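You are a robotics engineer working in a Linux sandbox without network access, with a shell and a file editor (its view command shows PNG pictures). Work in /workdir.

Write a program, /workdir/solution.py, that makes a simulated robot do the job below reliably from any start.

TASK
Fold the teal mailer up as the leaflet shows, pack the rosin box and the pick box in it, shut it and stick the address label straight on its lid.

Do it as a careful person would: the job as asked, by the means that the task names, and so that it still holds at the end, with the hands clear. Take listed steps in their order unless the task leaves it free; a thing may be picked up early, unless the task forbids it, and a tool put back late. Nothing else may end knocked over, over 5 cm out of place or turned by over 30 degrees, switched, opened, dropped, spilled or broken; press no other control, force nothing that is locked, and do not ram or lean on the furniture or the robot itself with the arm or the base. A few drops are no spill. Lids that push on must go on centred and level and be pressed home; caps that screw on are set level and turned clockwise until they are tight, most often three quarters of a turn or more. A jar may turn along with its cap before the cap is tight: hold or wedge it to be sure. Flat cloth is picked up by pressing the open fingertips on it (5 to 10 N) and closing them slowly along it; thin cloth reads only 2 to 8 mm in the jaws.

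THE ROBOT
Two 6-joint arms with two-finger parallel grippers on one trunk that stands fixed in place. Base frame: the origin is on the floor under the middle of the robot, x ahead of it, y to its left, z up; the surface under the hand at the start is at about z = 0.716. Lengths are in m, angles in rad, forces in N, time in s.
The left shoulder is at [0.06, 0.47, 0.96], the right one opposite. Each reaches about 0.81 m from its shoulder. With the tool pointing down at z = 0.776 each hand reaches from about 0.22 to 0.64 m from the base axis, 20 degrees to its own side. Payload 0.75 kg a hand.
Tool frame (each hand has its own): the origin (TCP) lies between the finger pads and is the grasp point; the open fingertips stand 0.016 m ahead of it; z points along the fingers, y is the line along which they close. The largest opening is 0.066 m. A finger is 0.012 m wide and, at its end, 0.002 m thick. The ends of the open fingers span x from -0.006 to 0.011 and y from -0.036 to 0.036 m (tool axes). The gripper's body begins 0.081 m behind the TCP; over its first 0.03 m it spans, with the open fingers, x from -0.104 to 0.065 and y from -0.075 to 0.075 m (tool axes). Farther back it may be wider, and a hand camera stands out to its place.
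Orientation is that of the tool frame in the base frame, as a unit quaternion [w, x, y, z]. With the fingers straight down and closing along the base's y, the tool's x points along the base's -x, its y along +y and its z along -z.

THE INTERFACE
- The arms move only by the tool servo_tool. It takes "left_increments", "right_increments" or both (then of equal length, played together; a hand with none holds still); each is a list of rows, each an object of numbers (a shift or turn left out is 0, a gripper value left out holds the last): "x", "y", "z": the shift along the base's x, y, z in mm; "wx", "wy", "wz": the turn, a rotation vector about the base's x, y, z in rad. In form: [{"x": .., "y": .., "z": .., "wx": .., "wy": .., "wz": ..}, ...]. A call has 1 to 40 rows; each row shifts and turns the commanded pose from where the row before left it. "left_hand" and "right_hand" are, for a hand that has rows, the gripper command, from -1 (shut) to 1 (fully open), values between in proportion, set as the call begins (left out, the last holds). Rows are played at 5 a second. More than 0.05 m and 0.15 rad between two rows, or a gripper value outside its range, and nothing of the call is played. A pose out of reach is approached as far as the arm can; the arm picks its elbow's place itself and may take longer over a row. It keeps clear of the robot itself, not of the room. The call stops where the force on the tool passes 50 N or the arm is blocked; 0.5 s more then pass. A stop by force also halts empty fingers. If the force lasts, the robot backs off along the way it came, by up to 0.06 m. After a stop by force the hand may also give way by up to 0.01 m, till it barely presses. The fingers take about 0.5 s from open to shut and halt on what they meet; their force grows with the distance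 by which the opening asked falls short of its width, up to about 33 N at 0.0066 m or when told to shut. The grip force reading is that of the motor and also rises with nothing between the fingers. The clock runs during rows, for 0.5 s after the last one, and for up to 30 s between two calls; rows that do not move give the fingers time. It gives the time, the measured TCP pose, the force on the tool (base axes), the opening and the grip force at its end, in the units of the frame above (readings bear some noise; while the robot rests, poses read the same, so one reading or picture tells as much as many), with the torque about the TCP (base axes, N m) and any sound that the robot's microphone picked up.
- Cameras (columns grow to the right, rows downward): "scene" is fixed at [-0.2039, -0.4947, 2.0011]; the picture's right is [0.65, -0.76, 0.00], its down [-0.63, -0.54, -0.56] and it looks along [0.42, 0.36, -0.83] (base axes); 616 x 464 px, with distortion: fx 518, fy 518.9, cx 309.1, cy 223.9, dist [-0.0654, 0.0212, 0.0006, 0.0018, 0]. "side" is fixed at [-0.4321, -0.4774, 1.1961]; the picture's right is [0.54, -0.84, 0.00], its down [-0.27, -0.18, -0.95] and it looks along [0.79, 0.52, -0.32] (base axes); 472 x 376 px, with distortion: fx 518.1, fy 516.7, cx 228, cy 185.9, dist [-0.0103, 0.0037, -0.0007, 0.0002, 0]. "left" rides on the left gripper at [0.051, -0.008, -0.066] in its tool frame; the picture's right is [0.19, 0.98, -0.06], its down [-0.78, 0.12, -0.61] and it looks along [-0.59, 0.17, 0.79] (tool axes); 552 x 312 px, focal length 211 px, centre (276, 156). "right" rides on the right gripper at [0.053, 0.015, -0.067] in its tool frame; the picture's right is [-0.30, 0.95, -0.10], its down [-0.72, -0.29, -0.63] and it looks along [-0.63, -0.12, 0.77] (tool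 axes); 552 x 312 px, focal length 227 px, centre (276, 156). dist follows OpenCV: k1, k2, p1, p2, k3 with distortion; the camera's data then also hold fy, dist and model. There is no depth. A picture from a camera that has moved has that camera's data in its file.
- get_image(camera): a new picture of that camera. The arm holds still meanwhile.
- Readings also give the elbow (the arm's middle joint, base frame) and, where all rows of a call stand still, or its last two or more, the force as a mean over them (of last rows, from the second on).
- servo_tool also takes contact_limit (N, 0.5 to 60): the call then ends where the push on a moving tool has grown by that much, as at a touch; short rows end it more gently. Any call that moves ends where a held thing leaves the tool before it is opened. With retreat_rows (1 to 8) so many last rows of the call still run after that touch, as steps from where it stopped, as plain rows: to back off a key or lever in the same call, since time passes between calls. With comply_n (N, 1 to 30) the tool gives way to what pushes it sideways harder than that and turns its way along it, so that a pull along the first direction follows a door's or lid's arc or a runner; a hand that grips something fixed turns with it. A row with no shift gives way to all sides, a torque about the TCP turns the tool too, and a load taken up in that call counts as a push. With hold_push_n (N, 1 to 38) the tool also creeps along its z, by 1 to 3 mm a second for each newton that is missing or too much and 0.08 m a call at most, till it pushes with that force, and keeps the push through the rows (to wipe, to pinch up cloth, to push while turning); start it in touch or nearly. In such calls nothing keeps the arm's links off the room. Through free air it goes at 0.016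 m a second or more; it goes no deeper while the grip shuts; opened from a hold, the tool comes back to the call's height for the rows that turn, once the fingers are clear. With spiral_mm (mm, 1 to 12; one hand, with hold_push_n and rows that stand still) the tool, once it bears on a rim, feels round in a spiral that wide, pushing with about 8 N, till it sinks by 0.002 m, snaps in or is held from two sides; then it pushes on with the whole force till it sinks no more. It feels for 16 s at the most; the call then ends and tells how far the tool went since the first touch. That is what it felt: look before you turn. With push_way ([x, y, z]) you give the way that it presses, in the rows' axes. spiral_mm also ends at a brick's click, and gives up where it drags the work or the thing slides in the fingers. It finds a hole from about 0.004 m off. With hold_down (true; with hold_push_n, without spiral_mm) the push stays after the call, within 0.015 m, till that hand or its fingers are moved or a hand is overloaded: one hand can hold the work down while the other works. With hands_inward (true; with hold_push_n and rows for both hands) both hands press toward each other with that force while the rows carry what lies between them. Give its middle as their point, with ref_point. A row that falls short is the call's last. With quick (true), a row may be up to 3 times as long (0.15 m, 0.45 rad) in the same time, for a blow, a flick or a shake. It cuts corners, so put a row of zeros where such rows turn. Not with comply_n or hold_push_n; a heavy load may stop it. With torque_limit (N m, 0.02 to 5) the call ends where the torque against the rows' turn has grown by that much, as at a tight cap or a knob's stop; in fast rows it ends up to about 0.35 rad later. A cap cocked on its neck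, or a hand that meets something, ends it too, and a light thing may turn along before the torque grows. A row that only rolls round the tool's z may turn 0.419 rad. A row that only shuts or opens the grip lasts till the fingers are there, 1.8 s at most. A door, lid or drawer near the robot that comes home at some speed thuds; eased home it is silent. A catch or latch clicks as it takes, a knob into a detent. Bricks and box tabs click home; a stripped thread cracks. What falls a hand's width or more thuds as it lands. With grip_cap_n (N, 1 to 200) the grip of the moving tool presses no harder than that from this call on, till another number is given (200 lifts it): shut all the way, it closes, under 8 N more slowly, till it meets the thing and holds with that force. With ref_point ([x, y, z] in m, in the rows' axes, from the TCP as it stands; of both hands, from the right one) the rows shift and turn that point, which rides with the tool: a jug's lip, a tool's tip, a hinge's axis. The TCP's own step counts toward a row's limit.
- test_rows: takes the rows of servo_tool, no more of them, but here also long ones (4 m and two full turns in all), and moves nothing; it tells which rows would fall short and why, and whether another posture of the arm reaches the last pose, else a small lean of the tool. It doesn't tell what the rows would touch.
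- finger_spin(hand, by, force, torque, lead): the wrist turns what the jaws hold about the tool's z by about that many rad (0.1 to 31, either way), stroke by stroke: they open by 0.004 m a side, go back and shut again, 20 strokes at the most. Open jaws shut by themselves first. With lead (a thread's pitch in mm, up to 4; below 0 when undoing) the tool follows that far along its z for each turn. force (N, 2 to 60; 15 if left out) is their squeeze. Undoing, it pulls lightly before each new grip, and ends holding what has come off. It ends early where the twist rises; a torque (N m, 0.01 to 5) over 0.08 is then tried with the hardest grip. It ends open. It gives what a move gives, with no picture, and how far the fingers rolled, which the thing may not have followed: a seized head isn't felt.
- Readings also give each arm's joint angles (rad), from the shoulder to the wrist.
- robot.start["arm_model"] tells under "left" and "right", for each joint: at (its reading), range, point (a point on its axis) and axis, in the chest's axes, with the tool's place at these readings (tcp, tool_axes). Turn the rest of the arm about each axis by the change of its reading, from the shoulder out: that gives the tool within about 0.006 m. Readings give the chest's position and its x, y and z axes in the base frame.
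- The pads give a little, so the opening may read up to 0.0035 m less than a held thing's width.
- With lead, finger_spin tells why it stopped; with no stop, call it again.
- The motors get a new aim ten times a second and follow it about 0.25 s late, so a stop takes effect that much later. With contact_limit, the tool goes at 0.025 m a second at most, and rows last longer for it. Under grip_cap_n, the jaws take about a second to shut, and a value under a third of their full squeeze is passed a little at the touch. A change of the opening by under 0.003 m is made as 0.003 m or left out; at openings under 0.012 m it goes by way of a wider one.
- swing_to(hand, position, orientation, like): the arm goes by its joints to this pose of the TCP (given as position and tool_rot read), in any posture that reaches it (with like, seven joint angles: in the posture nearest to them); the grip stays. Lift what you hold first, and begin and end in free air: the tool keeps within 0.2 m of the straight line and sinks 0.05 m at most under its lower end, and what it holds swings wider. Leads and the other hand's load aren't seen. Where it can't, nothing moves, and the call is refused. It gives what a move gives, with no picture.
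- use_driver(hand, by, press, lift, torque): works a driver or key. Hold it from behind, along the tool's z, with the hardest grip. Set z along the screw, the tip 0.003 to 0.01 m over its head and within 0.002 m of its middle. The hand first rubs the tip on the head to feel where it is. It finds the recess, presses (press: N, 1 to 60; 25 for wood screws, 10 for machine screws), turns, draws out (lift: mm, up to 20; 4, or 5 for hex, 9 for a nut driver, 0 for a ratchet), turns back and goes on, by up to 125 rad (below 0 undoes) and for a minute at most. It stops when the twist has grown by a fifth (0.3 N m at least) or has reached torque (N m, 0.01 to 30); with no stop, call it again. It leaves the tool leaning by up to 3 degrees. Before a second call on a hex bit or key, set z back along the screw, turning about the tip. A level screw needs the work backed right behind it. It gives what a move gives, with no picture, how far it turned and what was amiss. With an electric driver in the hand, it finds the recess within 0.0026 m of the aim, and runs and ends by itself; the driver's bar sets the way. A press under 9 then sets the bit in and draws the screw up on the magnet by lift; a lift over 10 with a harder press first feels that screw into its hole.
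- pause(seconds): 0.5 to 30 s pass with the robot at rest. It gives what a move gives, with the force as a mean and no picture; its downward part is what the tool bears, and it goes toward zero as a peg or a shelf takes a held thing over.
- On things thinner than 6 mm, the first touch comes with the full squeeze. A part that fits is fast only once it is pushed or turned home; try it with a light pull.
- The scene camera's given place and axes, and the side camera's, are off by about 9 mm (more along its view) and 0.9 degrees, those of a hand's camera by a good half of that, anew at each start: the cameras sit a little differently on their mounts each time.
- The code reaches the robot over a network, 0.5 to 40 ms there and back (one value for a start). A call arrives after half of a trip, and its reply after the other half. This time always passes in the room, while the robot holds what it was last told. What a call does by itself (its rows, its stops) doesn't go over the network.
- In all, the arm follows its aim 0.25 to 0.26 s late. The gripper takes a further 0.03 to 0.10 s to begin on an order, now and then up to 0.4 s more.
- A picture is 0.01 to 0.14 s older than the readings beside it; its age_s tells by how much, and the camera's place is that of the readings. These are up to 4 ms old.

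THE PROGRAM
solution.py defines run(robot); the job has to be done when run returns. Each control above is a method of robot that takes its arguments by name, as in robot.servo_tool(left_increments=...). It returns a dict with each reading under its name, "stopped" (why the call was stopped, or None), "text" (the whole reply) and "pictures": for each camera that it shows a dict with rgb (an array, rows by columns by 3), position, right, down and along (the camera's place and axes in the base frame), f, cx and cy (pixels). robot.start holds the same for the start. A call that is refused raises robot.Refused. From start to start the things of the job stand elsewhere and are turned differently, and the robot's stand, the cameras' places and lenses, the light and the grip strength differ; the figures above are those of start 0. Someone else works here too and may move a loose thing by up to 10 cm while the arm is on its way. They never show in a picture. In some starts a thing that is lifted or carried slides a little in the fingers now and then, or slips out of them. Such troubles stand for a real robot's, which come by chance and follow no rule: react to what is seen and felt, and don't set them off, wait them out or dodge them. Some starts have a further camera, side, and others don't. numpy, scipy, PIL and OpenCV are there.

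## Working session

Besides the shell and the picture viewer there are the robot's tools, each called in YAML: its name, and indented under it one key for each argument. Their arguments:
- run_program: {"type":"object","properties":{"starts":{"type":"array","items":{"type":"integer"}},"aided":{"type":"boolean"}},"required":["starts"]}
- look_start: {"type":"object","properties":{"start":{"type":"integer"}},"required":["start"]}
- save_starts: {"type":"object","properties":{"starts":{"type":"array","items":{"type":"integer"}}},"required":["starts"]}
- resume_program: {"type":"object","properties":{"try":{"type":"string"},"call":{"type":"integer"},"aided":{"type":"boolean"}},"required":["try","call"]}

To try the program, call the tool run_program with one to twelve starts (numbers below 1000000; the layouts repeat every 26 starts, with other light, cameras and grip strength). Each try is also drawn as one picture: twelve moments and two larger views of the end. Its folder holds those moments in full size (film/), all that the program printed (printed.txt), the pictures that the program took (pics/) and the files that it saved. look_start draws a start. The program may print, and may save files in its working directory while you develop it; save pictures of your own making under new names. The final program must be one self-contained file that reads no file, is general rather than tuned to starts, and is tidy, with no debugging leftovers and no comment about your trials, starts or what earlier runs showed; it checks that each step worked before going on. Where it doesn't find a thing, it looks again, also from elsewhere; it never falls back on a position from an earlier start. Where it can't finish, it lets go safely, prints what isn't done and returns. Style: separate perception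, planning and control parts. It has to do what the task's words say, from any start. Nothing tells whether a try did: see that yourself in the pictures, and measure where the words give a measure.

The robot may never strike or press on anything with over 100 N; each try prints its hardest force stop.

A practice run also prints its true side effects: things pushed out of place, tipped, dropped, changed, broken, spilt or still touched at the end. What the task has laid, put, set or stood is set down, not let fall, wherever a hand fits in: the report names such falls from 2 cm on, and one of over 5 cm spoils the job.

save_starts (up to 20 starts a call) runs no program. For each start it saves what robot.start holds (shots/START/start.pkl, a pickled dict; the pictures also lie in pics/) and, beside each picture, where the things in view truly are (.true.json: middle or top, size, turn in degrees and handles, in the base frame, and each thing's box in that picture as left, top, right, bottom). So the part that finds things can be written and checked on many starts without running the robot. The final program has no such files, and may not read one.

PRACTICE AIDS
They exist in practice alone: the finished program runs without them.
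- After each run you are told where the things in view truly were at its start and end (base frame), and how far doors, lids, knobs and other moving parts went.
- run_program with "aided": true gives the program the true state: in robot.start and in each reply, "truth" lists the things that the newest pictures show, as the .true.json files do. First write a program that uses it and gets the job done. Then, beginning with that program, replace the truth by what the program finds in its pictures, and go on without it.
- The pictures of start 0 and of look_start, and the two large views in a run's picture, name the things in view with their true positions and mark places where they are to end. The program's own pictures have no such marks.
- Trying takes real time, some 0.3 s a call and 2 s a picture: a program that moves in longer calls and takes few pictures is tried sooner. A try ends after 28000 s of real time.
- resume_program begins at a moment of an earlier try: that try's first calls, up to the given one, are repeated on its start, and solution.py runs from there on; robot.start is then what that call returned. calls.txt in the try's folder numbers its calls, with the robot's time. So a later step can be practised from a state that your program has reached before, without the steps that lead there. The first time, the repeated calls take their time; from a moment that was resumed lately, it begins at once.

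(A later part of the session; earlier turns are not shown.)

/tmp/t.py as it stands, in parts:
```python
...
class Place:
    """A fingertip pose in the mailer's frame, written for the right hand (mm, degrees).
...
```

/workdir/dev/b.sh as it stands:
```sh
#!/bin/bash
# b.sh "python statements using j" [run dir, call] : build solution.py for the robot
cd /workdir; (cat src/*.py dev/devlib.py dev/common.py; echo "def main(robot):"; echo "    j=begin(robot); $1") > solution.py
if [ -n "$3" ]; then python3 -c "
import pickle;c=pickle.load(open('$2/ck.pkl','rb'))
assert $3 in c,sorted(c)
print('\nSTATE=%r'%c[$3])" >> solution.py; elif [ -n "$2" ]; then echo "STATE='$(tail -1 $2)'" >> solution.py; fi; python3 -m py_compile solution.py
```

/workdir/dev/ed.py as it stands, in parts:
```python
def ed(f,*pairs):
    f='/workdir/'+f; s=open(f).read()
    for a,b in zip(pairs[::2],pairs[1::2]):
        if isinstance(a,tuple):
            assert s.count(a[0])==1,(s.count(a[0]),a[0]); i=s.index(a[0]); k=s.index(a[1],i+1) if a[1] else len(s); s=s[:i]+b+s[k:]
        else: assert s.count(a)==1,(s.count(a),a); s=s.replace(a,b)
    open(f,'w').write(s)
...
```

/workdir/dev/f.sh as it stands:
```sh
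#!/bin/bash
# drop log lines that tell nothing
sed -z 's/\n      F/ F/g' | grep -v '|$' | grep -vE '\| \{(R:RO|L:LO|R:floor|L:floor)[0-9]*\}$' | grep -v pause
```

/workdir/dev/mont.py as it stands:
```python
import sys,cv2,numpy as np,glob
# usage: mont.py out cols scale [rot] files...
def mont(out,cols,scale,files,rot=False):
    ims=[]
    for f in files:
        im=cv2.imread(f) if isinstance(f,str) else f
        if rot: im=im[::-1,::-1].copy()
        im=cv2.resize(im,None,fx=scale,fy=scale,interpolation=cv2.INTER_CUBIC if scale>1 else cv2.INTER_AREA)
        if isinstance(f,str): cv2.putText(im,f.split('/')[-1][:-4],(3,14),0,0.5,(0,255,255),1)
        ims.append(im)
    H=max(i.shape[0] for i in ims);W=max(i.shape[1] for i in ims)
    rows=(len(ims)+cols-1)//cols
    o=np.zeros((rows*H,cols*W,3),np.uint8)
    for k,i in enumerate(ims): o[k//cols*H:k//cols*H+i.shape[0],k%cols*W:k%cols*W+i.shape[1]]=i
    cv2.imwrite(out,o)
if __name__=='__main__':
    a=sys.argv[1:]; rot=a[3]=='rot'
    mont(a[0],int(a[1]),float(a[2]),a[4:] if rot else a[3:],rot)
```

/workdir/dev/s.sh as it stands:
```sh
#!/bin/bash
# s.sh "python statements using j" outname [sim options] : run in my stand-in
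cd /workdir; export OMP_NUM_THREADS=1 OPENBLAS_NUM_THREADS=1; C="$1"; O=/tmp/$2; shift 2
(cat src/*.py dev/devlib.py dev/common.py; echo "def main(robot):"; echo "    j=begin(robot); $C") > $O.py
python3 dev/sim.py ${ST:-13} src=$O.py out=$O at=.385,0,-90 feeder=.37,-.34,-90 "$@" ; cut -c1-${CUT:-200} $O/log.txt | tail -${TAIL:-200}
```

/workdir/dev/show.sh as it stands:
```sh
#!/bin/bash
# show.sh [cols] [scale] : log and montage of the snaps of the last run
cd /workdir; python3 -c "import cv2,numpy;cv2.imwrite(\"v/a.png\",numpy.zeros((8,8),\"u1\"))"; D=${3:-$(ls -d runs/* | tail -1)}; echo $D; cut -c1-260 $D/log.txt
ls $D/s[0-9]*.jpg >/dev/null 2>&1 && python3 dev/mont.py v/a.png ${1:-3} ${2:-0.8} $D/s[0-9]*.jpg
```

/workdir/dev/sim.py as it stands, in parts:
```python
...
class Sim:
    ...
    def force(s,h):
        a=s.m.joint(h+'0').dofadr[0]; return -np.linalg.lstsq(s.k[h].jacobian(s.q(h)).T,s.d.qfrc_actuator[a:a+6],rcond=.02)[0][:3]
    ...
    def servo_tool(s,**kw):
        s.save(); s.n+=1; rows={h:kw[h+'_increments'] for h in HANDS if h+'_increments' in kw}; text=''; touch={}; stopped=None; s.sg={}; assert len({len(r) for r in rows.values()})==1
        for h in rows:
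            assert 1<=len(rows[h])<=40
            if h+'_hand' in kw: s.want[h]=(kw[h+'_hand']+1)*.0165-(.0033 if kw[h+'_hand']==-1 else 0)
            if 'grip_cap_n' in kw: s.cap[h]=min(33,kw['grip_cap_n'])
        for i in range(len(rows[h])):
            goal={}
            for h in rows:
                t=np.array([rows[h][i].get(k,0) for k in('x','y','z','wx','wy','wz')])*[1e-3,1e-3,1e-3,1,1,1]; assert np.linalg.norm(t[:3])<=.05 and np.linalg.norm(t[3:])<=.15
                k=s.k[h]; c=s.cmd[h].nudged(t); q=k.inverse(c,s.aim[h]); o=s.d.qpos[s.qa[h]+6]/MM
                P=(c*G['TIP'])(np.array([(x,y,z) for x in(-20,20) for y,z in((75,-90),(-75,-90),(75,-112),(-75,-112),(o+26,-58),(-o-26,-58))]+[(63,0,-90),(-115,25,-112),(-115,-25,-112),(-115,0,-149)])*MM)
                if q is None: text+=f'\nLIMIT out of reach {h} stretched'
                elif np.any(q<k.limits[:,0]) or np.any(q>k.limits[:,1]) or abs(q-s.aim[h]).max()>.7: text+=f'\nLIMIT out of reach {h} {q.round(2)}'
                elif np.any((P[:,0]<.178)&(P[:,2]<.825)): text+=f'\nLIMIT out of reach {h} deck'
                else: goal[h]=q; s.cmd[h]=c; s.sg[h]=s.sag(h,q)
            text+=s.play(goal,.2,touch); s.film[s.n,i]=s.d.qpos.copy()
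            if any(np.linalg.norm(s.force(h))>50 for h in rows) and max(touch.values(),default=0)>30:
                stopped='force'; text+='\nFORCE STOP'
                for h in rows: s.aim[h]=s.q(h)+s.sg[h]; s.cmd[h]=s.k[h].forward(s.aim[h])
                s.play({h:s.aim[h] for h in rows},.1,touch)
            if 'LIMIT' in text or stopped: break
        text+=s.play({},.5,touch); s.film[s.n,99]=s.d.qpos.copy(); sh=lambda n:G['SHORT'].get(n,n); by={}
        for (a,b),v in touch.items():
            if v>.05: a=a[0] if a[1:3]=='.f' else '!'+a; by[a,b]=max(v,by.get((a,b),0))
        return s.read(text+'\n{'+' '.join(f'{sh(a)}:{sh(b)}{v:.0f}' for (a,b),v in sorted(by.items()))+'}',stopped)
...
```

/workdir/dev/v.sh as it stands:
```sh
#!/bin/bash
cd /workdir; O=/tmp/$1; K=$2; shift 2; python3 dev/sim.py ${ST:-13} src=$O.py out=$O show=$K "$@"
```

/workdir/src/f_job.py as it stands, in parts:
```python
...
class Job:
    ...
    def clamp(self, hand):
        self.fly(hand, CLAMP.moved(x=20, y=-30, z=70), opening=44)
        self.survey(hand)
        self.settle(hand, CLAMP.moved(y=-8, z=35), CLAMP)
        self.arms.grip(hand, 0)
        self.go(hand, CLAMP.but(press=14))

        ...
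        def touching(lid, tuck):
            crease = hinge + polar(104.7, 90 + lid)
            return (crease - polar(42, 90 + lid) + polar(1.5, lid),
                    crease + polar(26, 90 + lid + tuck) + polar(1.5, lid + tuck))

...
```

```bash
cd /workdir && cat dev/devlib.py dev/common.py dev/dry.py dev/ed.py dev/ik.py dev/lib.py; ls dev runs | head -120
```

```text
# ---------------------------------------------------------------- development only
import pickle, base64, zlib, traceback, time
np.set_printoptions(linewidth=200, suppress=True)
TN={'front':'front wall','back':'back wall','lid':'lid','tuck':'tuck flap'}
for _s in HANDS: TN.update({f'{_s} front ear':f'{_s} front ear',f'{_s} back ear':f'{_s} back ear',f'{_s} outer':f'{_s} outer wall',f'{_s} top':f'{_s} wall top',f'{_s} inner':f'{_s} inner wall',f'{_s} wing':f'{_s} lid wing'})
SHORT={n:''.join(w[0] for w in n.split()).upper() if ' ' in n else n for n in TN}
iv=lambda v:','.join(str(int(round(x))) for x in v)
class Spy:
    def __init__(s,robot):
        s.robot=robot; s.start=robot.start; s.Refused=robot.Refused; s.n=0; s.f=open('log.txt','w'); s.T={}; s.world=None; s.pics=[]; s.take(robot.start); s.goal={}; s.old=[]; s.wid={}
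    def p(s,*a): print(*a,file=s.f,flush=True)
    def take(s,r):
        for t in r.get('truth') or []: s.T[t['name']]=t
        s.fresh={t['name'] for t in r.get('truth') or []}
    def state(s):
        m=s.T.get('teal mailer')
        if not m: return ''
        return ' '.join(f"{SHORT[n]}={s.T['teal mailer '+t]['now']:.0f}"+('' if 'teal mailer '+t in s.fresh else '?') for n,t in TN.items() if abs(s.T.get('teal mailer '+t,{}).get('now',0))>0.6)+f" M{','.join(str(round(v*1e3)) for v in m['centre'])}/{m['yaw']:.0f}"+(f"/tilt{m['tilt']}" if m['tilt'] else '')+('' if 'teal mailer' in s.fresh else '?')
    def servo_tool(s,**kw):
        r=s.robot.servo_tool(**kw); s.n+=1; s.take(r); s.last=kw; s.r=r
        return r
    def after(s):
        r=s.r; w=s.world; o=f'{s.n} '
        for h in HANDS:
            if h+'_increments' in s.last:
                t=w.mailer.inverse()*w.tip(h); o+=f"{h[0].upper()} {iv(t.p*1e3)} "
                e=w.mailer.R.T@(w.tip(h).p-s.goal[h].p)*1e3 if h in s.goal else np.zeros(3); F=w.mailer.R.T@r[h+'_contact_force']
                o+=(f"e{iv(e)} " if np.linalg.norm(e)>2 else '')+(f"F{iv(F)} " if np.linalg.norm(F)>15 else '')+(f"w{r[h+'_width']*1e3:.1f} " if abs(r[h+'_width']-s.wid.get(h,9))>4e-4 else ''); s.wid[h]=r[h+'_width']
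        ex=[l for l in r['text'].split('\n') if not l.startswith(('left_','right_','t:','chest','stops so')) and 'allow' not in l]
        st=s.state().split(); old=getattr(s,'old',[]); s.old=st; s.p(' '.join(o.split()).replace('[ ','[').replace(' ]',']').replace('. ',' ').replace('.]',']'),'|',*[v for v in st if v.rstrip('?') not in [o.rstrip('?') for o in old]],*[e[:130] for e in ex if len(e)>2])
    def get_image(s,camera):
        r=s.robot.get_image(camera=camera); s.n+=1; s.take(r); s.lastpic=r['pictures'][camera]
        if s.world is not None: s.pics.append(dict(n=s.n,camera=camera,data=r['pictures'][camera],world=pickle.dumps(freeze(s.world)),truth=dict(s.T)))
        return r
    def __getattr__(s,k):
        def f(**kw):
            r=getattr(s.robot,k)(**kw); s.n+=1; s.take(r); s.p(s.n,k,[l for l in r['text'].split('\n') if not l.startswith(('left_','right_','t:','chest'))]); return r
        return f
def freeze(o):
    if isinstance(o,Spy): return ('@spy',)
    if type(o).__name__ in globals() and isinstance(globals()[type(o).__name__],type) and hasattr(o,'__dict__'): return ('@',type(o).__name__,id(o),{k:freeze(v) for k,v in o.__dict__.items()})
    if isinstance(o,dict): return {k:freeze(v) for k,v in o.items() if k not in('pictures',)}
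    if isinstance(o,list): return [freeze(v) for v in o]
    return o
def thaw(o,spy=None,memo=None):
    memo={} if memo is None else memo
    if isinstance(o,tuple) and len(o) and isinstance(o[0],str) and o[0]=='@spy': return spy
    if isinstance(o,tuple) and len(o) and isinstance(o[0],str) and o[0]=='@':
        if o[2] not in memo:
            c=globals()[o[1]]; x=memo[o[2]]=c.__new__(c); x.__dict__.update({k:thaw(v,spy,memo) for k,v in o[3].items()})
        return memo[o[2]]
    if isinstance(o,dict): return {k:thaw(v,spy,memo) for k,v in o.items()}
    if isinstance(o,list): return [thaw(v,spy,memo) for v in o]
    return o
def overlay(world,view,raw=None):
    im=np.ascontiguousarray((view.rgb if raw is None else raw)[:,:,::-1]).astype('u1'); im=cv2.resize(im,None,fx=2,fy=2,interpolation=cv2.INTER_CUBIC); world.place(view)
    poses=panel_poses(world.mailer,world.creases)
    for n,pn in PANELS.items():
        P=poses[n](pn.outline)
        for a,b in zip(P,np.roll(P,-1,0)):
            Q=a+np.linspace(0,1,max(2,int(np.linalg.norm(b-a)/0.004)))[:,None]*(b-a)
            for u in view.project(Q[view.shows(Q,0)]): cv2.circle(im,tuple((u*2+.5).round().astype(int).tolist()),1,(255,255,255),-1)
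    if hasattr(view,'matches'):
        for u,n,o,f in zip(*view.matches[:4]): cv2.circle(im,tuple(((u+n*o*f)*2+.5).round().astype(int).tolist()),2,(0,255,0) if f and abs(o)<1.2 else (0,0,255),-1)
    return im[::-1,::-1] if view.camera in HANDS else im
def instrument(spy):
    call,move,see=Arms._call,Arms.move,World.see_mailer
    def _call(self,**kw):
        r=call(self,**kw); spy.world=self.world; spy.after(); return r
    def _move(self,paths,*a,**kw):
        autock(self)
        spy.goal={h:p if isinstance(p,Pose) else list(p)[-1] for h,p in paths.items()}; return move(self,paths,*a,**kw)
    def _see(self,view,*a,**kw):
        t0={h:self.mailer.inverse()(self.tip(h).p) for h in HANDS}; r=see(self,view,*a,**kw)
        spy.p(spy.n,'see',view.camera,r[0],round(r[1],2),'est',(self.mailer.p*1e3).round(1),round(self.mailer.yaw/DEG,1),'dtip',*[((self.mailer.inverse()(self.tip(h).p)-t0[h])*1e3).round(1) for h in HANDS if h==view.camera],' '.join(f'{SHORT[n]}={v/DEG:.0f}' for n,v in self.creases.items() if abs(v)>0.02))
        cv2.imwrite(f'o{spy.n:03d}_{view.camera}.jpg',overlay(self,view)); return r
    jp=Arms.joint_path
    def _jp(self,hand,*a,**kw):
        q=jp(self,hand,*a,**kw)
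        if q is not None and (q[:,4].min()<.25 or self.world.arms[hand].slack(q)<.06): spy.p('   tight',hand,'j5',q[:,4].min().round(2),'slack',self.world.arms[hand].slack(q).round(2))
        return q
    Arms.joint_path=_jp; grip=Arms.grip
    def _grip(self,*a,**kw): autock(self); return grip(self,*a,**kw)
    Arms._call,Arms.move,World.see_mailer,Arms.grip=_call,_move,_see,_grip
def checkpoint(name,obj):
    open(f'ck_{name}.txt','w').write(f'{SPY.n}\n'+base64.b64encode(zlib.compress(pickle.dumps((SPY.n,SPY.T,freeze(obj))))).decode()); SPY.p('CHECKPOINT',name,SPY.n)
CK={}
def autock(a):
    SPY.a=a; CK[SPY.n]=base64.b64encode(zlib.compress(pickle.dumps((SPY.n,SPY.T,freeze(getattr(SPY,'job',None) if 'job' in SPY.__dict__ else a))),1)).decode()
def restore():
    SPY.n,T,o=pickle.loads(zlib.decompress(base64.b64decode(STATE))); SPY.T={**T,**SPY.T}; return thaw(o,SPY)
def snap(*cams):
    for c in cams:
        im=SPY.get_image(camera=c)['pictures'][c]['rgb'][:,:,::-1]; cv2.imwrite(f's{SPY.n:03d}_{c}.jpg',im[::-1,::-1] if c in HANDS else im,[1,95])
    SPY.p(SPY.n,'snap',*cams,'|',SPY.state())
def run(robot):
    global SPY
    SPY=Spy(robot); instrument(SPY)
    try: main(SPY)
    except Exception as e:
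        tb=traceback.extract_tb(e.__traceback__)[2:]; SPY.p('EXC',repr(e),'>'.join(t.name for t in tb)); SPY.p('  ',*[t.line[:150] for t in tb if t.name not in('go','fly','_move','move','_rows','settle','reach')][-1:])
        t=e.__traceback__
        while t.tb_next: t=t.tb_next
        q=t.tb_frame.f_locals.get('path')
        if isinstance(q,np.ndarray): SPY.p('  q',q.min(0).round(2),q.max(0).round(2))
    finally:
        pickle.dump(SPY.pics,open('pics.pkl','wb'))
        if 'a' in SPY.__dict__: autock(SPY.a)
        pickle.dump(CK,open('ck.pkl','wb'))
def aim(z,x):
    z=unit(z); x=unit(np.asarray(x,float)-z*(np.asarray(x,float)@z)); return np.c_[x,cross(z,x),z]
def lean(deg,toward): return np.sin(deg*DEG)*unit(np.r_[toward[:2],0])-np.cos(deg*DEG)*EZ
def sync(w,spread=1): w.assume_creases({n:SPY.T['teal mailer '+t]['now'] for n,t in TN.items() if 'teal mailer '+t in SPY.T},spread)
def now(n): return SPY.T['teal mailer '+TN[n]]['now']
def true_survey(self,hand,**kw):
    w=self.world; sync(w,1.5)
    if 'OPT' in globals():
        m=SPY.T['teal mailer']; w.state[w.at['mailer']]=np.r_[m['centre'][:2],SPY.robot.zt+.0015,0,0,m['yaw']*DEG]
        for h in HANDS: w.state[w.at[h,'backlash']]=0
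    else:
        vs=[0]+[self.arms.look(c) for c in('scene',hand)]; sync(w,1.5); m=SPY.T['teal mailer']; SPY.p('   true',SPY.state().replace('?',''))
        w.assume_mailer(Pose(np.add(m['centre'],[.002,0,0]),rotation(EZ*m['yaw']*DEG)),3*MM,.015); w.see_mailer(vs[2])
def begin(robot):
    Job.survey=true_survey; j=Job.__new__(Job) if 'STATE' in globals() else Job(robot)
    if 'STATE' in globals():
        o=restore()
        if isinstance(o,Arms): j.arms,j.world=o,o.world
        else: j=o
        j.arms.push={h:np.r_[p,0,0,0][:6] for h,p in j.arms.push.items()}
    elif 'OPT' in globals():
        j.survey('left'); j.arms.move({h:j.poses(h,[Place(230,-40,150,out=20,fore=10)]) for h in HANDS},free=True)
    SPY.job=j; return j
def ft(j,h):
    w=j.world; t=w.mailer.inverse()*w.tip(h); o=w.opening[h]/2; SPY.p('   tips',(t([[0,-o,0],[0,o,0]])*1e3).round(1).tolist(),'ff',j.arms.reading[h+'_finger_force'])
def stepwise(j,least=8,cam='scene'):
    go=Job.go
    def g(self,hand,*places,press=0.,**kw):
        if len(places)<least: return go(self,hand,*places,press=press,**kw)
        for p,f in zip(places,np.broadcast_to(press,len(places))):
            go(self,hand,p,press=f,**kw); SPY.p('      F',iv(self.world.mailer.R.T@self.arms.reading[hand+'_contact_force']))
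    Job.go=g
"""kinematic dry run of solution.py (python errors, reach, joint limits)"""
import sys,os,pickle,base64,zlib,numpy as np
from scipy.spatial.transform import Rotation as Rot
src=open('/workdir/solution.py').read(); os.makedirs('/tmp/dry',exist_ok=True); os.chdir('/tmp/dry'); G={}; exec(compile(src,'/workdir/solution.py','exec'),G)
class Mock:
    class Refused(Exception): pass
    def __init__(s,n):
        s.start=pickle.load(open(f'/workdir/shots/{n}/start.pkl','rb')); s.k={h:G['Kinematics'](s.start,h) for h in G['HANDS']}; s.q={h:s.k[h].read(s.start) for h in s.k}
        s.cmd={h:s.k[h].forward(s.q[h]+s.sag(h,s.q[h])) for h in s.k}; s.w={h:0.066 for h in s.k}
        if 'STATE' in G:
            o=G['thaw'](pickle.loads(zlib.decompress(base64.b64decode(G['STATE'])))[2]); a=getattr(o,'arms',o)
            s.k=a.world.arms; s.q=dict(a.world.joints); s.cmd={h:a.servos[h].command for h in s.k}
    def sag(s,h,q): return -np.array([0,3.6,1,15,3,0])*1e-3*s.k[h].gravity(q)
    def read(s,text=''):
        r=dict(stopped=None,text=text,pictures={})
        for h in s.k:
            t=s.k[h].forward(s.q[h]); r.update({h+'_position':t.p,h+'_tool_rot':Rot.from_matrix(t.R).as_quat()[[3,0,1,2]],h+'_joint angles':np.insert(s.q[h],2,0),h+'_width':s.w[h],h+'_contact_force':[0,0,0],h+'_moment':[0,0,0],h+'_finger_force':0})
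        return r
    def servo_tool(s,**kw):
        text=''
        for h in s.k:
            for row in kw.get(h+'_increments',[]):
                s.cmd[h]=s.cmd[h].nudged(np.array([row.get(k,0) for k in('x','y','z','wx','wy','wz')])*[1e-3,1e-3,1e-3,1,1,1]); q=s.k[h].inverse(s.cmd[h],s.q[h])
                if q is None: text=f'LIMIT {h} stretched'; continue
                if np.any(q<s.k[h].limits[:,0]) or np.any(q>s.k[h].limits[:,1]) or abs(q[4])<0.12: text=f'LIMIT {h} {q.round(2)}'
                q=q-s.sag(h,q); pl=np.array([2.5,19,8,4,4,5])*1e-3*G['Servo'].loaded(s.k[h].gravity(q)); s.q[h]=np.clip(s.q[h],q-pl,q+pl)
            if h+'_hand' in kw: s.w[h]=max((kw[h+'_hand']+1)*0.033,0.058 if 0<kw.get('grip_cap_n',0)<7 else 0)
        return s.read(text)
    def pause(s,seconds): return s.read()
    def get_image(s,camera):
        d=dict(s.start['pictures'][camera]); d['rgb']=d['rgb']*0; return dict(pictures={camera:d})
G['run'](Mock(sys.argv[1] if len(sys.argv)>1 else 13))
L=open('log.txt').read(); print('\n'.join(l[:170] for l in L.split('\n') if 'LIMIT' in l)[:1500]); print(L[L.index('Traceback'):][-900:] if 'Traceback' in L else 'dry ok')
def ed(f,*pairs):
    f='/workdir/'+f; s=open(f).read()
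    for a,b in zip(pairs[::2],pairs[1::2]):
        if isinstance(a,tuple):
            assert s.count(a[0])==1,(s.count(a[0]),a[0]); i=s.index(a[0]); k=s.index(a[1],i+1) if a[1] else len(s); s=s[:i]+b+s[k:]
        else: assert s.count(a)==1,(s.count(a),a); s=s.replace(a,b)
    open(f,'w').write(s)
J,P,C,PL,M='src/f_job.py','src/c_perception.py','src/d_control.py','src/e_planning.py','src/b_models.py'
import sys; exec(sys.stdin.read())
from lib import *
st=pickle.load(open('shots/13/start.pkl','rb')); w=World(st); P=Place
for at in eval(sys.argv[2]) if len(sys.argv)>2 else [(.38,.04,-90)]:
  M=Pose([at[0],at[1],.722],rotation(EZ*at[2]*DEG)); print('station',at)
  for p in eval(sys.argv[1]):
    o=' '.join(f'{k}={v:g}' for k,v in p.values.items() if v)
    for h in HANDS:
        q=w.arms[h].posture(M*p.pose(h)*TIP.inverse(),w.joints[h]); o+=f'  {h[0].upper()} '+('none' if q is None else ' '.join(f'{v:.2f}' for v in q[1:]))
    print(o)
import glob,pickle,sys,json,os
src=''.join(open(f).read() for f in sorted(glob.glob('/workdir/src/*.py')))+open('/workdir/dev/devlib.py').read()
exec(compile(src,'all','exec'),globals())
dev:
an1.py
an2.py
an3.py
an4.py
an5.py
an6.py
an7.py
b.sh
build.sh
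cam.py
common.py
devlib.py
dry.py
e0.py
e1.py
e2.py
e3.py
e4.py
e5.py
e6.py
e7.py
e8.py
e9.py
ed.py
f.sh
fit0.py
ft.py
geo.py
hinge.py
ik.py
kin.py
lay.py
lay2.py
lib.py
mont.py
obs.pkl
ortho.py
rect.py
s.sh
show.sh
sim.py
starts.py
tq.py
v.sh
xlib.py

runs:
003_start0
004_start0
005_start4
006_start13
006_start20
007_start13
008_start13
009_start13
010_start13
011_start13
012_start13
013_start13
014_start13
015_start13
016_start13
017_start13
018_start13
019_start13
020_start13
021_start13
022_start13
023_start13
024_start13
025_start13
026_start13
027_start13
028_start13
029_start13
030_start13
031_start13
032_start13
033_start13
034_start13
035_start13
036_start13
037_start13
038_start13
039_start13
040_start13
041_start13
042_start13
043_start13
044_start9
045_start9
046_start9
047_start9
048_start9
049_start9
050_start9
051_start9
```

```bash
cd /workdir && python3 dev/ed.py <<'E'
ed('dev/sim.py',"if any(np.linalg.norm(s.force(h))>50 for h in rows) and max(touch.values(),default=0)>30:","if any(np.linalg.norm(s.force(h))>50 and max([v for k,v in touch.items() if k[0][:2]==h[0].upper()+'.'],default=0)>30 for h in rows):")
E
dev/s.sh "j.clamp('left');j.fold_tuck('right');j.fold_wing('right');j.fly('right',PARKED);j.unclamp('left');j.clamp('right');j.fold_wing('left');j.fly('left',PARKED);j.unclamp('right');j.shut_lid('right')" t fold=front=89,back=89 | dev/f.sh
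```

```text
sim 113s real 12s calls 39 END front=86 back=89 lid=8 tuck=89 LFE=90 LBE=90 LO=90 LT=90 LI=90 LW=91 RFE=90 RBE=90 RO=90 RT=90 RI=90 RW=6 M376,12,727/-90
1 L -230,-40,151 w66.0 R 230,-40,148 e0,0,-2 w66.0 | front=89 back=89 LFE=90 LBE=90 LO=90 LT=90 LI=90 RFE=90 RBE=90 RO=90 RT=90 RI=90 M385,0,727/-90
3 L -89,-35,44 | {L:front1}
4 L -89,-35,44 w8.0 | front=88 LT=91 M385,-1,727/-90 {L:LI33 L:LO33}
5 L -90,-35,43 F2,1,16 | LT=92 M385,-1,728/-90/tilt1 {L:LI36 L:LO33}
6 R 105,58,201 w40.0 | front=85 LT=91 M382,0,731/-90/tilt3 {L:front2 L:LI39 L:LO33}
7 R 54,58,200 | M381,0,731/-90/tilt3 {L:front1 L:LI38 L:LO33}
8 R 55,61,202 e1,4,3 w0.5 | front=84 back=86 lid=-1 tuck=5 LT=92 M379,0,731/-91/tilt3 {L:front2 L:LI37 L:LO35 R:tuck42}
9 R 52,36,137 e-2,-6,-3 w1.5 | front=83 back=83 lid=18 tuck=149 LT=91 RW=-26 M385,7,727/-86 {L:front3 L:LI37 L:LO34 R:lid1 R:RW3 R:tuck43}
11 R 53,24,168 | front=81 lid=4 tuck=92 LI=91 RW=-11 M377,8,728/-90 {L:front12 L:LI37 L:LO36 R:RW4 R:tuck40}
12 R 164,-5,168 w36.0 | tuck=90 M377,8,727/-90 {L:front2 L:LI33 L:LO34 R:tuck6}
13 R 124,86,118 w0.0 | back=84 LFE=89 LBE=89 M377,7,727/-90 {L:front3 L:LI34 L:LO36}
14 R 125,65,118 | back=86 lid=7 RW=-3 M376,7,728/-90 {L:front3 L:LI35 L:LO34 R:RW0}
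15 R 120,67,117 e1,2,0 w47.9 | back=90 lid=10 LFE=90 LBE=90 LI=90 RW=8 M375,8,729/-91/tilt1 {L:front3 L:LI34 L:LO37 R:RW1}
16 R 60,70,117 e2,2,0 | back=91 lid=17 tuck=89 LT=90 LI=91 RW=17 M375,12,728/-91 {!L.rail:tuck1 L:front4 L:LI35 L:LO38 R:lid3 R:RW3}
17 R 59,61,119 w8.9 | lid=11 LT=91 RW=9 M375,12,729/-91/tilt1 {L:front2 L:LI33 L:LO36 R:RW1}
19 R 159,51,118 w48.0 | lid=8 RW=6 M376,10,728/-90/tilt1 {L:front3 L:LI33 L:LO37 R:RW1}
20 R 230,-40,149 | front=82 M377,11,729/-90/tilt2 {L:front2 L:LI33 L:LO36}
21 L -90,-36,44 w7.5 | M376,7,748/-90/tilt4 {L:front3 L:LI33 L:LO35}
22 L -110,-76,114 w44.0 | LT=90 M375,11,727/-88 {L:front1 L:LI8 L:LO9}
23 L -230,-40,149 | front=86
26 R 89,-36,44 w8.0 | RT=91 M375,11,728/-89 {R:RI33 R:RO33}
27 R 90,-36,43 F-1,0,16 | {R:RI33 R:RO33}
28 L -124,67,117 w0.0 | M375,11,729/-88/tilt1 {R:front2 R:RI34 R:RO33}
29 L -124,46,119 e0,1,2 | front=85 LW=2 M374,11,729/-88/tilt1 {L:LW0 R:front2 R:RI34 R:RO32}
30 L -121,48,117 e-2,2,0 w47.9 | lid=14 LI=90 LW=19 M373,11,731/-87/tilt3 {L:LW1 R:front2 R:RI36 R:RO35}
31 L -59,49,120 e-1,0,2 | front=84 back=84 lid=7 LW=117 M376,9,732/-89/tilt3 {L:LW3 R:front2 R:RI37 R:RO36}
32 L -59,45,121 e-1,4,4 w10.6 | back=91 lid=1 LW=156 RT=92 M374,9,731/-88/tilt2 {L:LW8 L:lid10 R:front2 R:RI35 R:RO35}
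34 L -159,33,119 w48.0 | front=83 back=88 lid=9 LW=91 RT=91 M374,8,731/-89/tilt2 {L:LW5 L:lid4 R:front2 R:RI36 R:RO33}
35 L -230,-40,150 | front=82 RFE=89 M374,8,730/-88/tilt2 {R:front2 R:RI34 R:RO35}
36 R 89,-36,46 e-1,0,2 | front=83 lid=8 RFE=90 RI=91 M376,14,740/-88/tilt2 {R:front2 R:RI34 R:RO36}
37 R 110,-76,115 w44.0 | front=86 back=89 RT=90 RI=90 M376,12,727/-90 {R:front0 R:RI8 R:RO8}
EXC Trouble('a hand cannot reach where it has to go') shut_lid>settle>reach>_move>move
   self.settle(hand, wedge(lid, tuck, 48).moved(z=35), wedge(lid, tuck, 48).moved(z=6))
```

```bash
cd /workdir && dev/s.sh "H=HOLD_WALL.but(y=-14);j.hold('left',H);j.fold_tuck('right');j.fold_wing('right');j.fly('right',PARKED);j.unhold('left',H);j.hold('right',H);j.fold_wing('left');j.fly('left',PARKED);j.unhold('right',H)" t fold=front=89,back=89 | dev/f.sh; dev/v.sh t 5,7,12,13,14,15
```

```text
sim 100s real 16s calls 32 END front=89 back=86 lid=7 tuck=82 LFE=90 LBE=90 LO=90 LT=90 LI=90 LW=94 RFE=90 RBE=90 RO=90 RT=91 RI=89 RW=94 M402,18,727/-79
1 L -230,-40,151 w66.0 R 230,-40,148 e0,0,-2 w66.0 | front=89 back=89 LFE=90 LBE=90 LO=90 LT=90 LI=90 RFE=90 RBE=90 RO=90 RT=90 RI=90 M385,0,727/-90
3 L -72,-13,66 F1,1,24 | LT=95 LI=86 M385,1,727/-90 {L:LT13}
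4 R 105,57,201 w40.0 | M387,3,727/-88 {L:LT14}
5 R 54,57,200 | {L:LT13}
6 R 53,59,199 e-1,2,-1 w0.8 | back=88 lid=3 tuck=-1 M388,4,727/-87 {L:LT14 R:tuck45}
7 R 51,34,136 e-3,-7,-4 w1.7 | back=84 lid=21 tuck=145 LW=-3 RW=-22 M392,5,729/-85/tilt1 {L:LT16 L:LW0 R:RW2 R:tuck44}
9 R 53,23,167 e-1,-2,-1 | back=91 lid=7 tuck=82 LW=-6 RW=-7 M394,9,727/-82 {!L.rail:LW4 L:LT18 R:RW2 R:tuck39}
10 R 164,-5,168 w36.0 | lid=8 LW=-5 {!L.rail:LW3 L:LT17 L:LW1 R:tuck8}
11 R 124,66,117 w0.0 | LW=-6 M393,10,727/-82 {!L.rail:LW3 L:LT18 L:LW1}
12 R 124,45,119 | lid=9 RW=3 {!L.rail:LW3 L:LT18 L:LW1 R:RW1}
13 R 121,48,117 e2,3,0 w47.9 | lid=13 LW=-10 RW=23 {!L.rail:LW2 L:LT18 L:LW2 R:RW1}
14 R 60,49,120 e2,1,3 | back=83 lid=12 LW=8 RW=127 M393,11,727/-82 {!L.rail:LW5 L:LT18 L:LW2 R:RW4}
15 R 61,44,120 e3,4,2 w10.2 | back=91 lid=2 RW=162 M392,10,728/-83 {!L.rail:LW7 L:LT15 R:lid9 R:RW7}
17 R 159,31,118 w48.0 | back=88 lid=7 LW=2 RW=95 M392,10,727/-83 {!L.rail:LW3 L:LT15 R:lid6 R:RW5}
18 R 230,-40,150 | back=89 RW=94 M391,10,727/-83 {!L.rail:LW2 L:LT15 L:LW1}
19 L -132,-29,97 | LT=91 LI=89 M398,15,727/-79 {L:LT15}
22 R 72,-15,67 F0,0,24 | RT=92 RI=89 {R:front8 R:RT12}
23 L -124,72,118 w0.0 | {R:front8 R:RT12}
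24 L -124,50,119 | back=90 lid=8 LW=2 {L:LW0 R:front8 R:RT11}
25 L -120,53,117 e-1,2,0 w47.9 | back=91 lid=15 LW=17 RT=93 RI=88 {L:LW1 R:front9 R:RT12}
26 L -60,56,119 e-2,3,2 | back=83 lid=11 LW=132 M399,15,727/-79 {L:LW4 R:front11 R:RT11}
27 L -60,49,119 e-2,4,2 w10.3 | back=90 lid=3 LT=90 LW=162 {L:LW7 L:lid8 R:front10 R:RT13}
29 L -159,37,119 w48.0 | back=86 lid=7 LW=94 M399,14,727/-80 {L:LW5 L:lid5 R:front10 R:RT12}
30 L -230,-40,150 | LI=90 {R:front9 R:RT11}
31 R 132,-29,99 | RT=91 RI=89 M402,18,727/-79 {R:front7 R:RT10}
```

View /workdir/v/a.png

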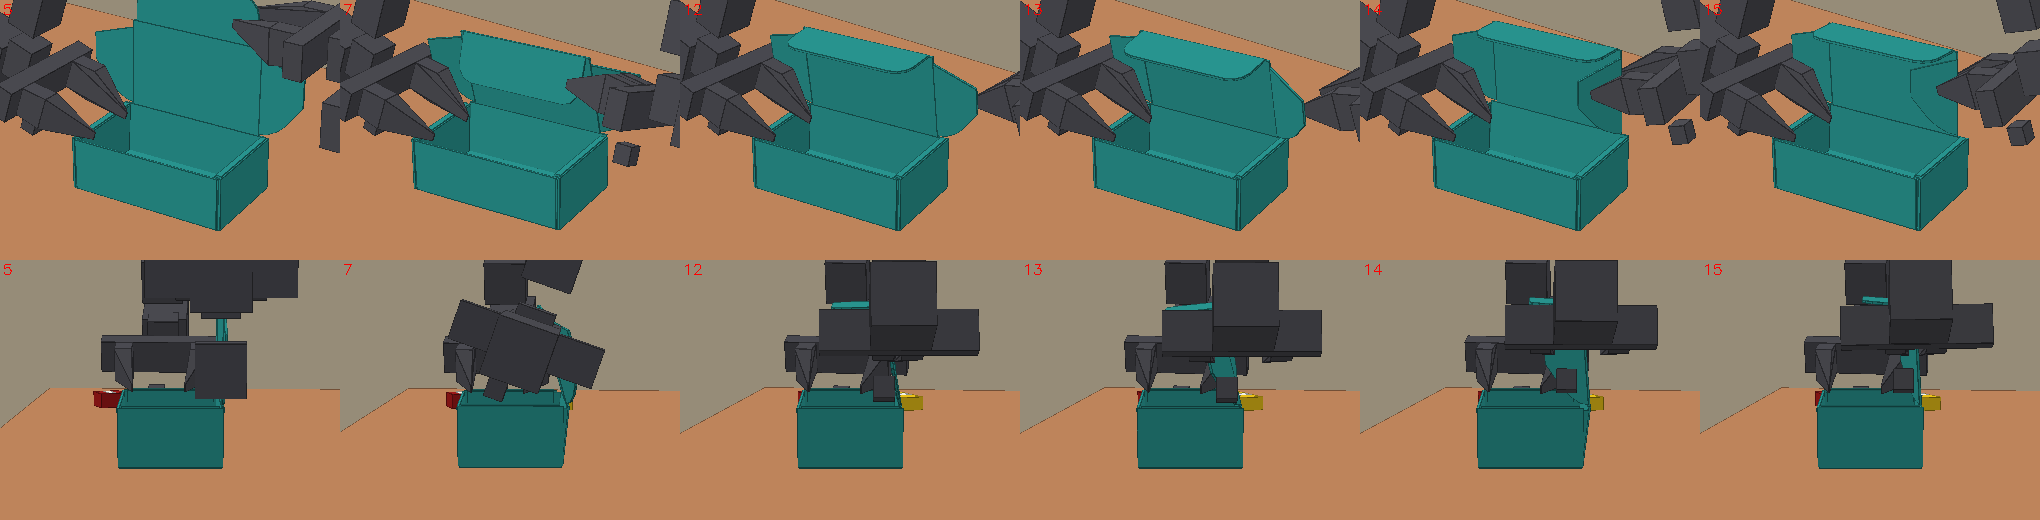

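```bash
cd /workdir && python3 dev/ed.py <<'E'
ed(J,"return Place(5, *on_tuck, fore=max(lean, -12),","return Place(10, *on_tuck, out=30, fore=max(lean, -12),",
"return Place(5, *touching(lid, 0)[0], fore=fore,","return Place(10, *touching(lid, 0)[0], out=30, fore=fore,",
("    def clamp(self","    def calibrate"),"","CLAMP = Place(89.7, -36, 44, fore=17, twist=-90)\n","")
E
dev/s.sh "j.shut_lid('right')" u fold=front=89,back=89,lid=5,tuck=88,LW=93,RW=93 | dev/f.sh; dev/v.sh u 3,4,5,6,7,9
```

```text
sim 27s real 2s calls 15 END front=86 back=91 lid=75 tuck=99 LFE=90 LBE=90 LO=90 LT=90 LI=90 LW=93 RFE=90 RBE=90 RO=90 RT=90 RI=90 RW=93 M378,-2,727/-91
1 L -230,-40,151 w66.0 R 230,-40,148 e0,0,-2 w66.0 | front=89 back=89 lid=5 tuck=88 LFE=90 LBE=90 LO=90 LT=90 LI=90 LW=93 RFE=90 RBE=90 RO=90 RT=90 RI=90 RW=93 M385,0,727/-90
5 R 10,-13,114 e0,-2,1 | back=91 lid=44 tuck=101 {R:lid4 R:tuck2}
6 R 10,-15,108 e0,-4,0 w42.6 | lid=49 tuck=114 M383,0,728/-90 {R:lid5 R:tuck4}
7 R 10,-15,104 e0,-5,-1 w36.8 | lid=54 tuck=127 M381,0,729/-90/tilt2 {R:lid6 R:tuck5}
   tight right j5 0.16 slack 0.63
   tight right j5 0.16 slack 0.63
8 R 10,-26,73 e0,-5,-2 | lid=76 tuck=125 M384,0,727/-90 {R:lid8 R:tuck5}
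   tight right j5 0.16 slack 0.66
   tight right j5 0.16 slack 0.66
9 R 10,-27,79 w44.7 | lid=73 tuck=107 M385,0,727/-90 {R:lid9 R:tuck4}
10 R 10,-30,82 e0,2,0 w54.1 | front=85 lid=74 tuck=99 M383,-1,727/-91 {R:lid3}
11 R 11,-35,64 | front=86 lid=92 tuck=92 M380,-2,727/-91 {R:lid6}
12 R 11,-35,64 | {R:lid11}
13 R 11,-35,64 F2,-2,19 | {R:lid17}
14 R 11,-35,64 e1,-1,-2 F2,-1,25 | {R:lid24}
15 R 10,-35,136 | lid=75 tuck=99 M378,-2,727/-91 {R:lid24}
```

View /workdir/v/a.png

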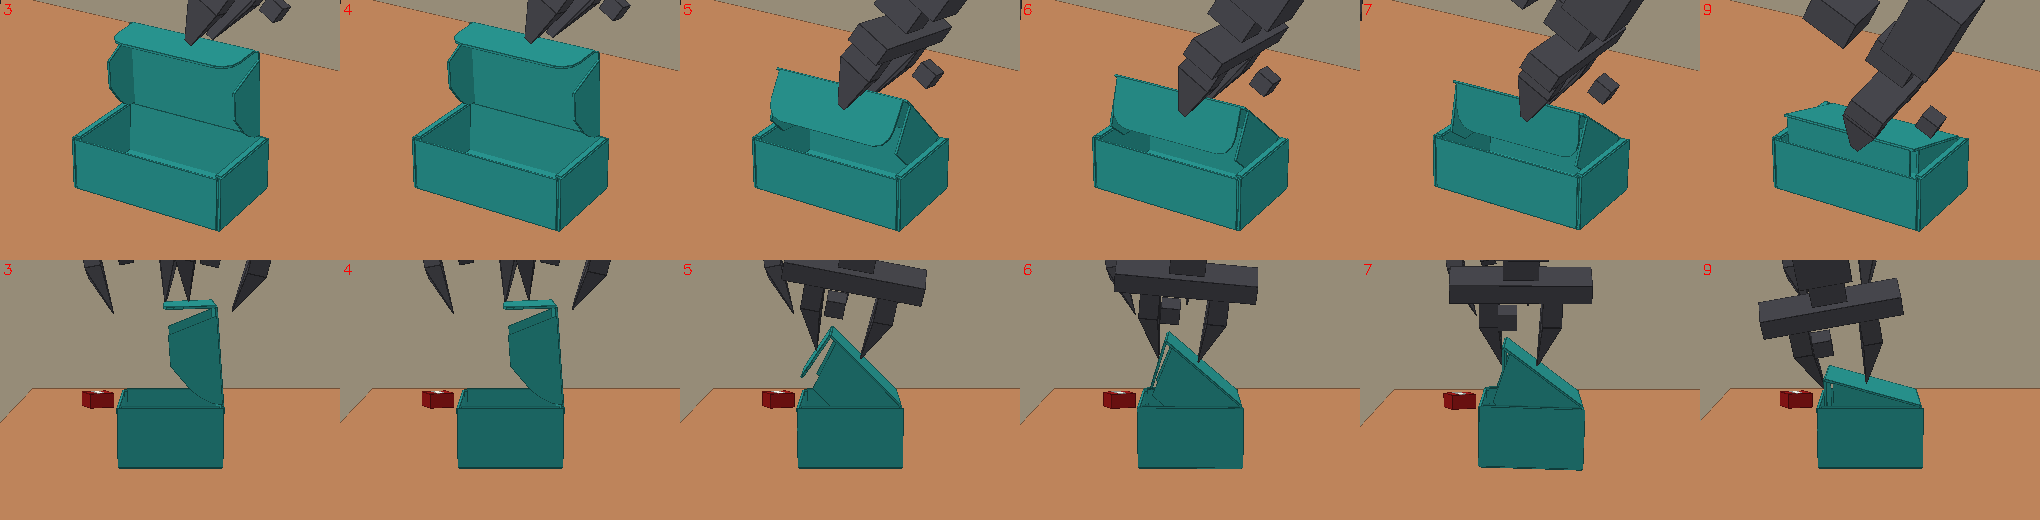

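```bash
cd /workdir && dev/b.sh "
    j.arms.heard=''
    for h in HANDS: j.arms.servos[h].rebook(j.world.joints[h]); j.fly(h,PARKED.moved(x=-40,z=40)); j.fly(h,PARKED)
    H=HOLD_WALL.but(y=-12,out=75)
    j.survey('right');j.hold('left',H,opening=50);j.fold_tuck('right');snap('scene');j.fold_wing('right');snap('scene');j.fly('right',PARKED);j.unhold('left',H);j.survey('left');j.hold('right',H,opening=50);j.fold_wing('left');j.fly('left',PARKED);j.unhold('right',H);snap('scene','right')" runs/051_start9 252
```

```text
(no output)
```

resume_program:
  try: "051_start9"
  call: 252
  aided: true

```text
start 9: the program ran to its end; ended at 667 s after 50 calls; force stops 0; side effects: none; picture: runs/052_start9/film.png
truly, at the start (base frame, m): teal mailer middle [0.273, -0.071, 0.731], turned -81.0 degrees; rosin box middle [0.26, 0.251, 0.741], turned -62.0 degrees; teal mailer inside top [0.277, -0.071, 0.733], turned -81.0 degrees; pick box middle [0.383, 0.3, 0.739], turned 56.0 degrees; address label middle [0.334, -0.361, 0.805], turned -89.0 degrees; teal mailer left inner wall middle [0.242, 0.12, 0.731], turned to 0.0 degrees (shut 90.0, open 0.0); teal mailer left back ear middle [0.338, 0.054, 0.731], turned to 0.0 degrees (shut 90.0, open 0.0); teal mailer left wall top middle [0.248, 0.086, 0.731], turned to 0.0 degrees (shut 90.0, open 0.0); teal mailer left outer wall middle [0.253, 0.052, 0.731], turned to -0.0 degrees (shut 90.0, open 0.0); teal mailer left lid wing middle [0.424, 0.059, 0.731], turned to 0.0 degrees (shut 90.0, open 0.0); teal mailer right outer wall middle [0.292, -0.195, 0.731], turned to -0.0 degrees (shut 90.0, open 0.0); teal mailer right back ear middle [0.374, -0.17, 0.731], turned to 0.0 degrees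 (shut 90.0, open 0.0); teal mailer right wall top middle [0.298, -0.229, 0.731], turned to 0.0 degrees (shut 90.0, open 0.0); teal mailer right inner wall middle [0.303, -0.263, 0.731], turned to 0.0 degrees (shut 90.0, open 0.0); teal mailer right front ear middle [0.208, -0.197, 0.731], turned to -0.0 degrees (shut 90.0, open 0.0); teal mailer back wall middle [0.357, -0.058, 0.731], turned to -0.0 degrees (shut 90.0, open 0.0)
truly, at the end (base frame, m): teal mailer middle [0.397, -0.004, 0.731], turned -85.0 degrees; rosin box middle [0.26, 0.251, 0.741], turned -62.0 degrees; teal mailer inside top [0.401, -0.004, 0.733], turned -85.0 degrees; pick box middle [0.383, 0.3, 0.739], turned 56.0 degrees; address label middle [0.334, -0.361, 0.805], turned -89.0 degrees; teal mailer left lid wing middle [0.422, 0.079, 0.847], turned to 91.7 degrees (shut 90.0, open 0.0); label feeder middle [0.374, -0.36, 0.767], turned -89.0 degrees; teal mailer right lid wing middle [0.436, -0.082, 0.847], turned to 92.1 degrees (shut 90.0, open 0.0); teal mailer left wall top middle [0.389, 0.086, 0.794], turned to 94.2 degrees (shut 90.0, open 0.0); teal mailer right wall top middle [0.405, -0.094, 0.794], turned to 93.2 degrees (shut 90.0, open 0.0); teal mailer left outer wall middle [0.389, 0.089, 0.763], turned to 89.6 degrees (shut 90.0, open 0.0); teal mailer right outer wall middle [0.405, -0.098, 0.763], turned to 89.6 degrees (shut 90.0, open 0.0); teal mailer left inner wall middle [0.389, 0.082, 0.763], turned to 85.1 degrees (shut 90.0, open 0.0); teal mailer right inner wall middle [0.404, -0.09, 0.763], turned to 86.1 degrees (shut 90.0, open 0.0); teal mailer right back ear middle [0.435, -0.092, 0.761], turned to 89.5 degrees (shut 90.0, open 0.0); teal mailer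 tuck flap middle [0.425, -0.002, 0.901], turned to 85.8 degrees (shut 90.0, open 0.0)
truly, parts that move: teal mailer left inner wall turns from 90 (shut) to 0 (open) degrees: 0 at the start, 0 to 99.3 on the way, 85.1 at the end; teal mailer left back ear turns from 90 (shut) to 0 (open) degrees: 0 at the start, 0 to 0 on the way, 0 at the end; teal mailer left wall top turns from 90 (shut) to 0 (open) degrees: 0 at the start, 0 to 95.2 on the way, 94.2 at the end; teal mailer left outer wall turns from 90 (shut) to 0 (open) degrees: -0 at the start, -0 to 90.5 on the way, 89.6 at the end; teal mailer left lid wing turns from 90 (shut) to 0 (open) degrees: 0 at the start, -0.9 to 165.4 on the way, 91.7 at the end; teal mailer right outer wall turns from 90 (shut) to 0 (open) degrees: -0 at the start, -0 to 90.4 on the way, 89.6 at the end; teal mailer right back ear turns from 90 (shut) to 0 (open) degrees: 0 at the start, 0 to 94 on the way, 89.5 at the end; teal mailer right wall top turns from 90 (shut) to 0 (open) degrees: 0 at the start, -0.3 to 98.4 on the way, 93.2 at the end
```

```bash
cd /workdir && dev/show.sh 2 1 | dev/f.sh
```

```text
runs/052_start9
253 L -190,-41,193 e0,-1,3 w59.9 | front=89? back=89? lid=1? LFE=90? LBE=90? LO=90 LT=95 LI=85 LW=1 RFE=90 RBE=90 RO=90 RT=80 RI=99 RW=1 M388,-4,731/-89
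   true front=89 back=89 lid=1 LFE=90 LBE=90 LO=90 LT=95 LI=85 LW=1 RFE=90 RBE=90 RO=90 RT=80 RI=99 RW=1 M388,-4,731/-89
258 see right 50 0.46 est [390.7  -3.9 730.8] -89.8 dtip [ 1.4  2.  -0.8] front=89 back=89 lid=1 LFE=89 LBE=90 LO=90 LT=95 LI=85 RFE=90 RBE=90 RO=90 RT=80 RI=99
260 L -72,-12,68 F-8,-6,43 | LT=94 LI=86 M388,-5,731/-89
   true front=89 back=89 lid=1 LFE=90 LBE=90 LO=90 LT=94 LI=86 LW=1 RFE=90 RBE=90 RO=90 RT=80 RI=99 RW=1 M388,-5,731/-89
262 see right 53 0.42 est [387.4  -6.9 730.8] -88.4 dtip [-2.7  0.3 -0. ] front=90 back=89 LFE=90 LBE=90 LO=90 LT=94 LI=86 RFE=89 RBE=89 RO=90 RT=80 RI=99
266 R 54,56,200 w1.9 | tuck=1
267 R 53,35,137 e-1,-4,-3 | lid=11 tuck=149 RW=-28 M392,-6,732/-87/tilt1
269 R 54,22,167 | front=90 back=91 lid=4 tuck=86 LT=95 LI=85 LW=-1 RT=81 RW=-12 M396,-5,732/-86
270 R 164,-7,169 w35.9 | lid=1 M396,-5,731/-86
271 snap scene | front=90 back=91 lid=1 tuck=86 LFE=90? LBE=90? LO=90 LT=95 LI=85 LW=-1 RFE=90? RBE=90? RO=90 RT=81 RI=99? RW=-12 M396,-5,731/-86
   true front=90 back=91 lid=1 tuck=86 LFE=90 LBE=90 LO=90 LT=95 LI=85 LW=-1 RFE=90 RBE=90 RO=90 RT=81 RI=99 RW=-12 M396,-5,731/-86
273 see right 26 0.34 est [398.   -5.  730.8] -86.0 dtip [0. 0. 0.] front=90 back=91 tuck=86 LFE=90 LBE=90 LO=90 LT=95 LI=85 RFE=90 RBE=90 RO=90 RT=81 RI=99 RW=-12
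275 R 126,54,117 e2,2,-1 | lid=2 RW=-1
276 R 123,56,120 e4,4,2 w47.8 | lid=4 RW=19 M396,-5,732/-86
277 R 57,55,119 w48.3 | lid=-3 RW=136 M396,-5,731/-86
278 R 56,48,117 e-2,0,-1 w8.9 | lid=1 RW=165
280 R 158,40,119 w48.1 | back=90 lid=-1 RW=92
281 snap scene | front=90 back=90 lid=-1 tuck=86? LFE=90? LBE=90? LO=90 LT=95 LI=85 LW=-1 RFE=90? RBE=90 RO=90 RT=81 RI=99? RW=92 M396,-5,731/-86
283 L -132,-28,97 | M396,-4,731/-85
   true front=90 back=90 lid=-1 tuck=86 LFE=90 LBE=90 LO=90 LT=95 LI=85 LW=-1 RFE=90 RBE=90 RO=90 RT=81 RI=99 RW=92 M396,-4,731/-85
286 see left 50 0.63 est [397.9  -4.9 730.7] -85.1 dtip [-0.6  0.4  0.8] front=90 back=89 tuck=86 LFE=90 LBE=90 LO=90 LT=95 LI=85 LW=-1 RFE=90 RBE=90 RO=90 RT=81 RI=99 RW=92
288 R 71,-12,69 F6,-6,42 | RT=94 RI=86 M397,-4,731/-85
   true front=90 back=90 lid=-1 tuck=86 LFE=90 LBE=90 LO=90 LT=95 LI=85 LW=-1 RFE=90 RBE=90 RO=90 RT=94 RI=86 RW=92 M397,-4,731/-85
290 see left 48 0.6 est [398.6  -4.6 730.6] -85.1 dtip [-0.6  0.3  0.2] front=90 back=89 tuck=86 LFE=89 LBE=90 LO=90 LT=95 LI=85 LW=-1 RFE=90 RBE=90 RO=90 RT=94 RI=86 RW=92
292 L -125,58,117 | lid=2 LW=4
293 L -124,61,118 e-5,3,0 w47.5 | lid=5 LW=22
294 L -59,59,117 e-1,-3,-1 | lid=-6 LW=134
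295 L -58,51,116 e0,-3,-2 w9.5 | lid=2 LW=165
297 L -160,44,118 w48.3 | lid=-1 LT=94 LW=92
299 R 131,-28,98 | RT=93
302 snap scene right | front=90? back=90? lid=-1? tuck=86 LFE=90? LBE=90? LO=90 LT=94 LI=85 LW=92 RFE=90? RBE=90 RO=90 RT=93 RI=86 RW=92 M397,-4,731/-85
```

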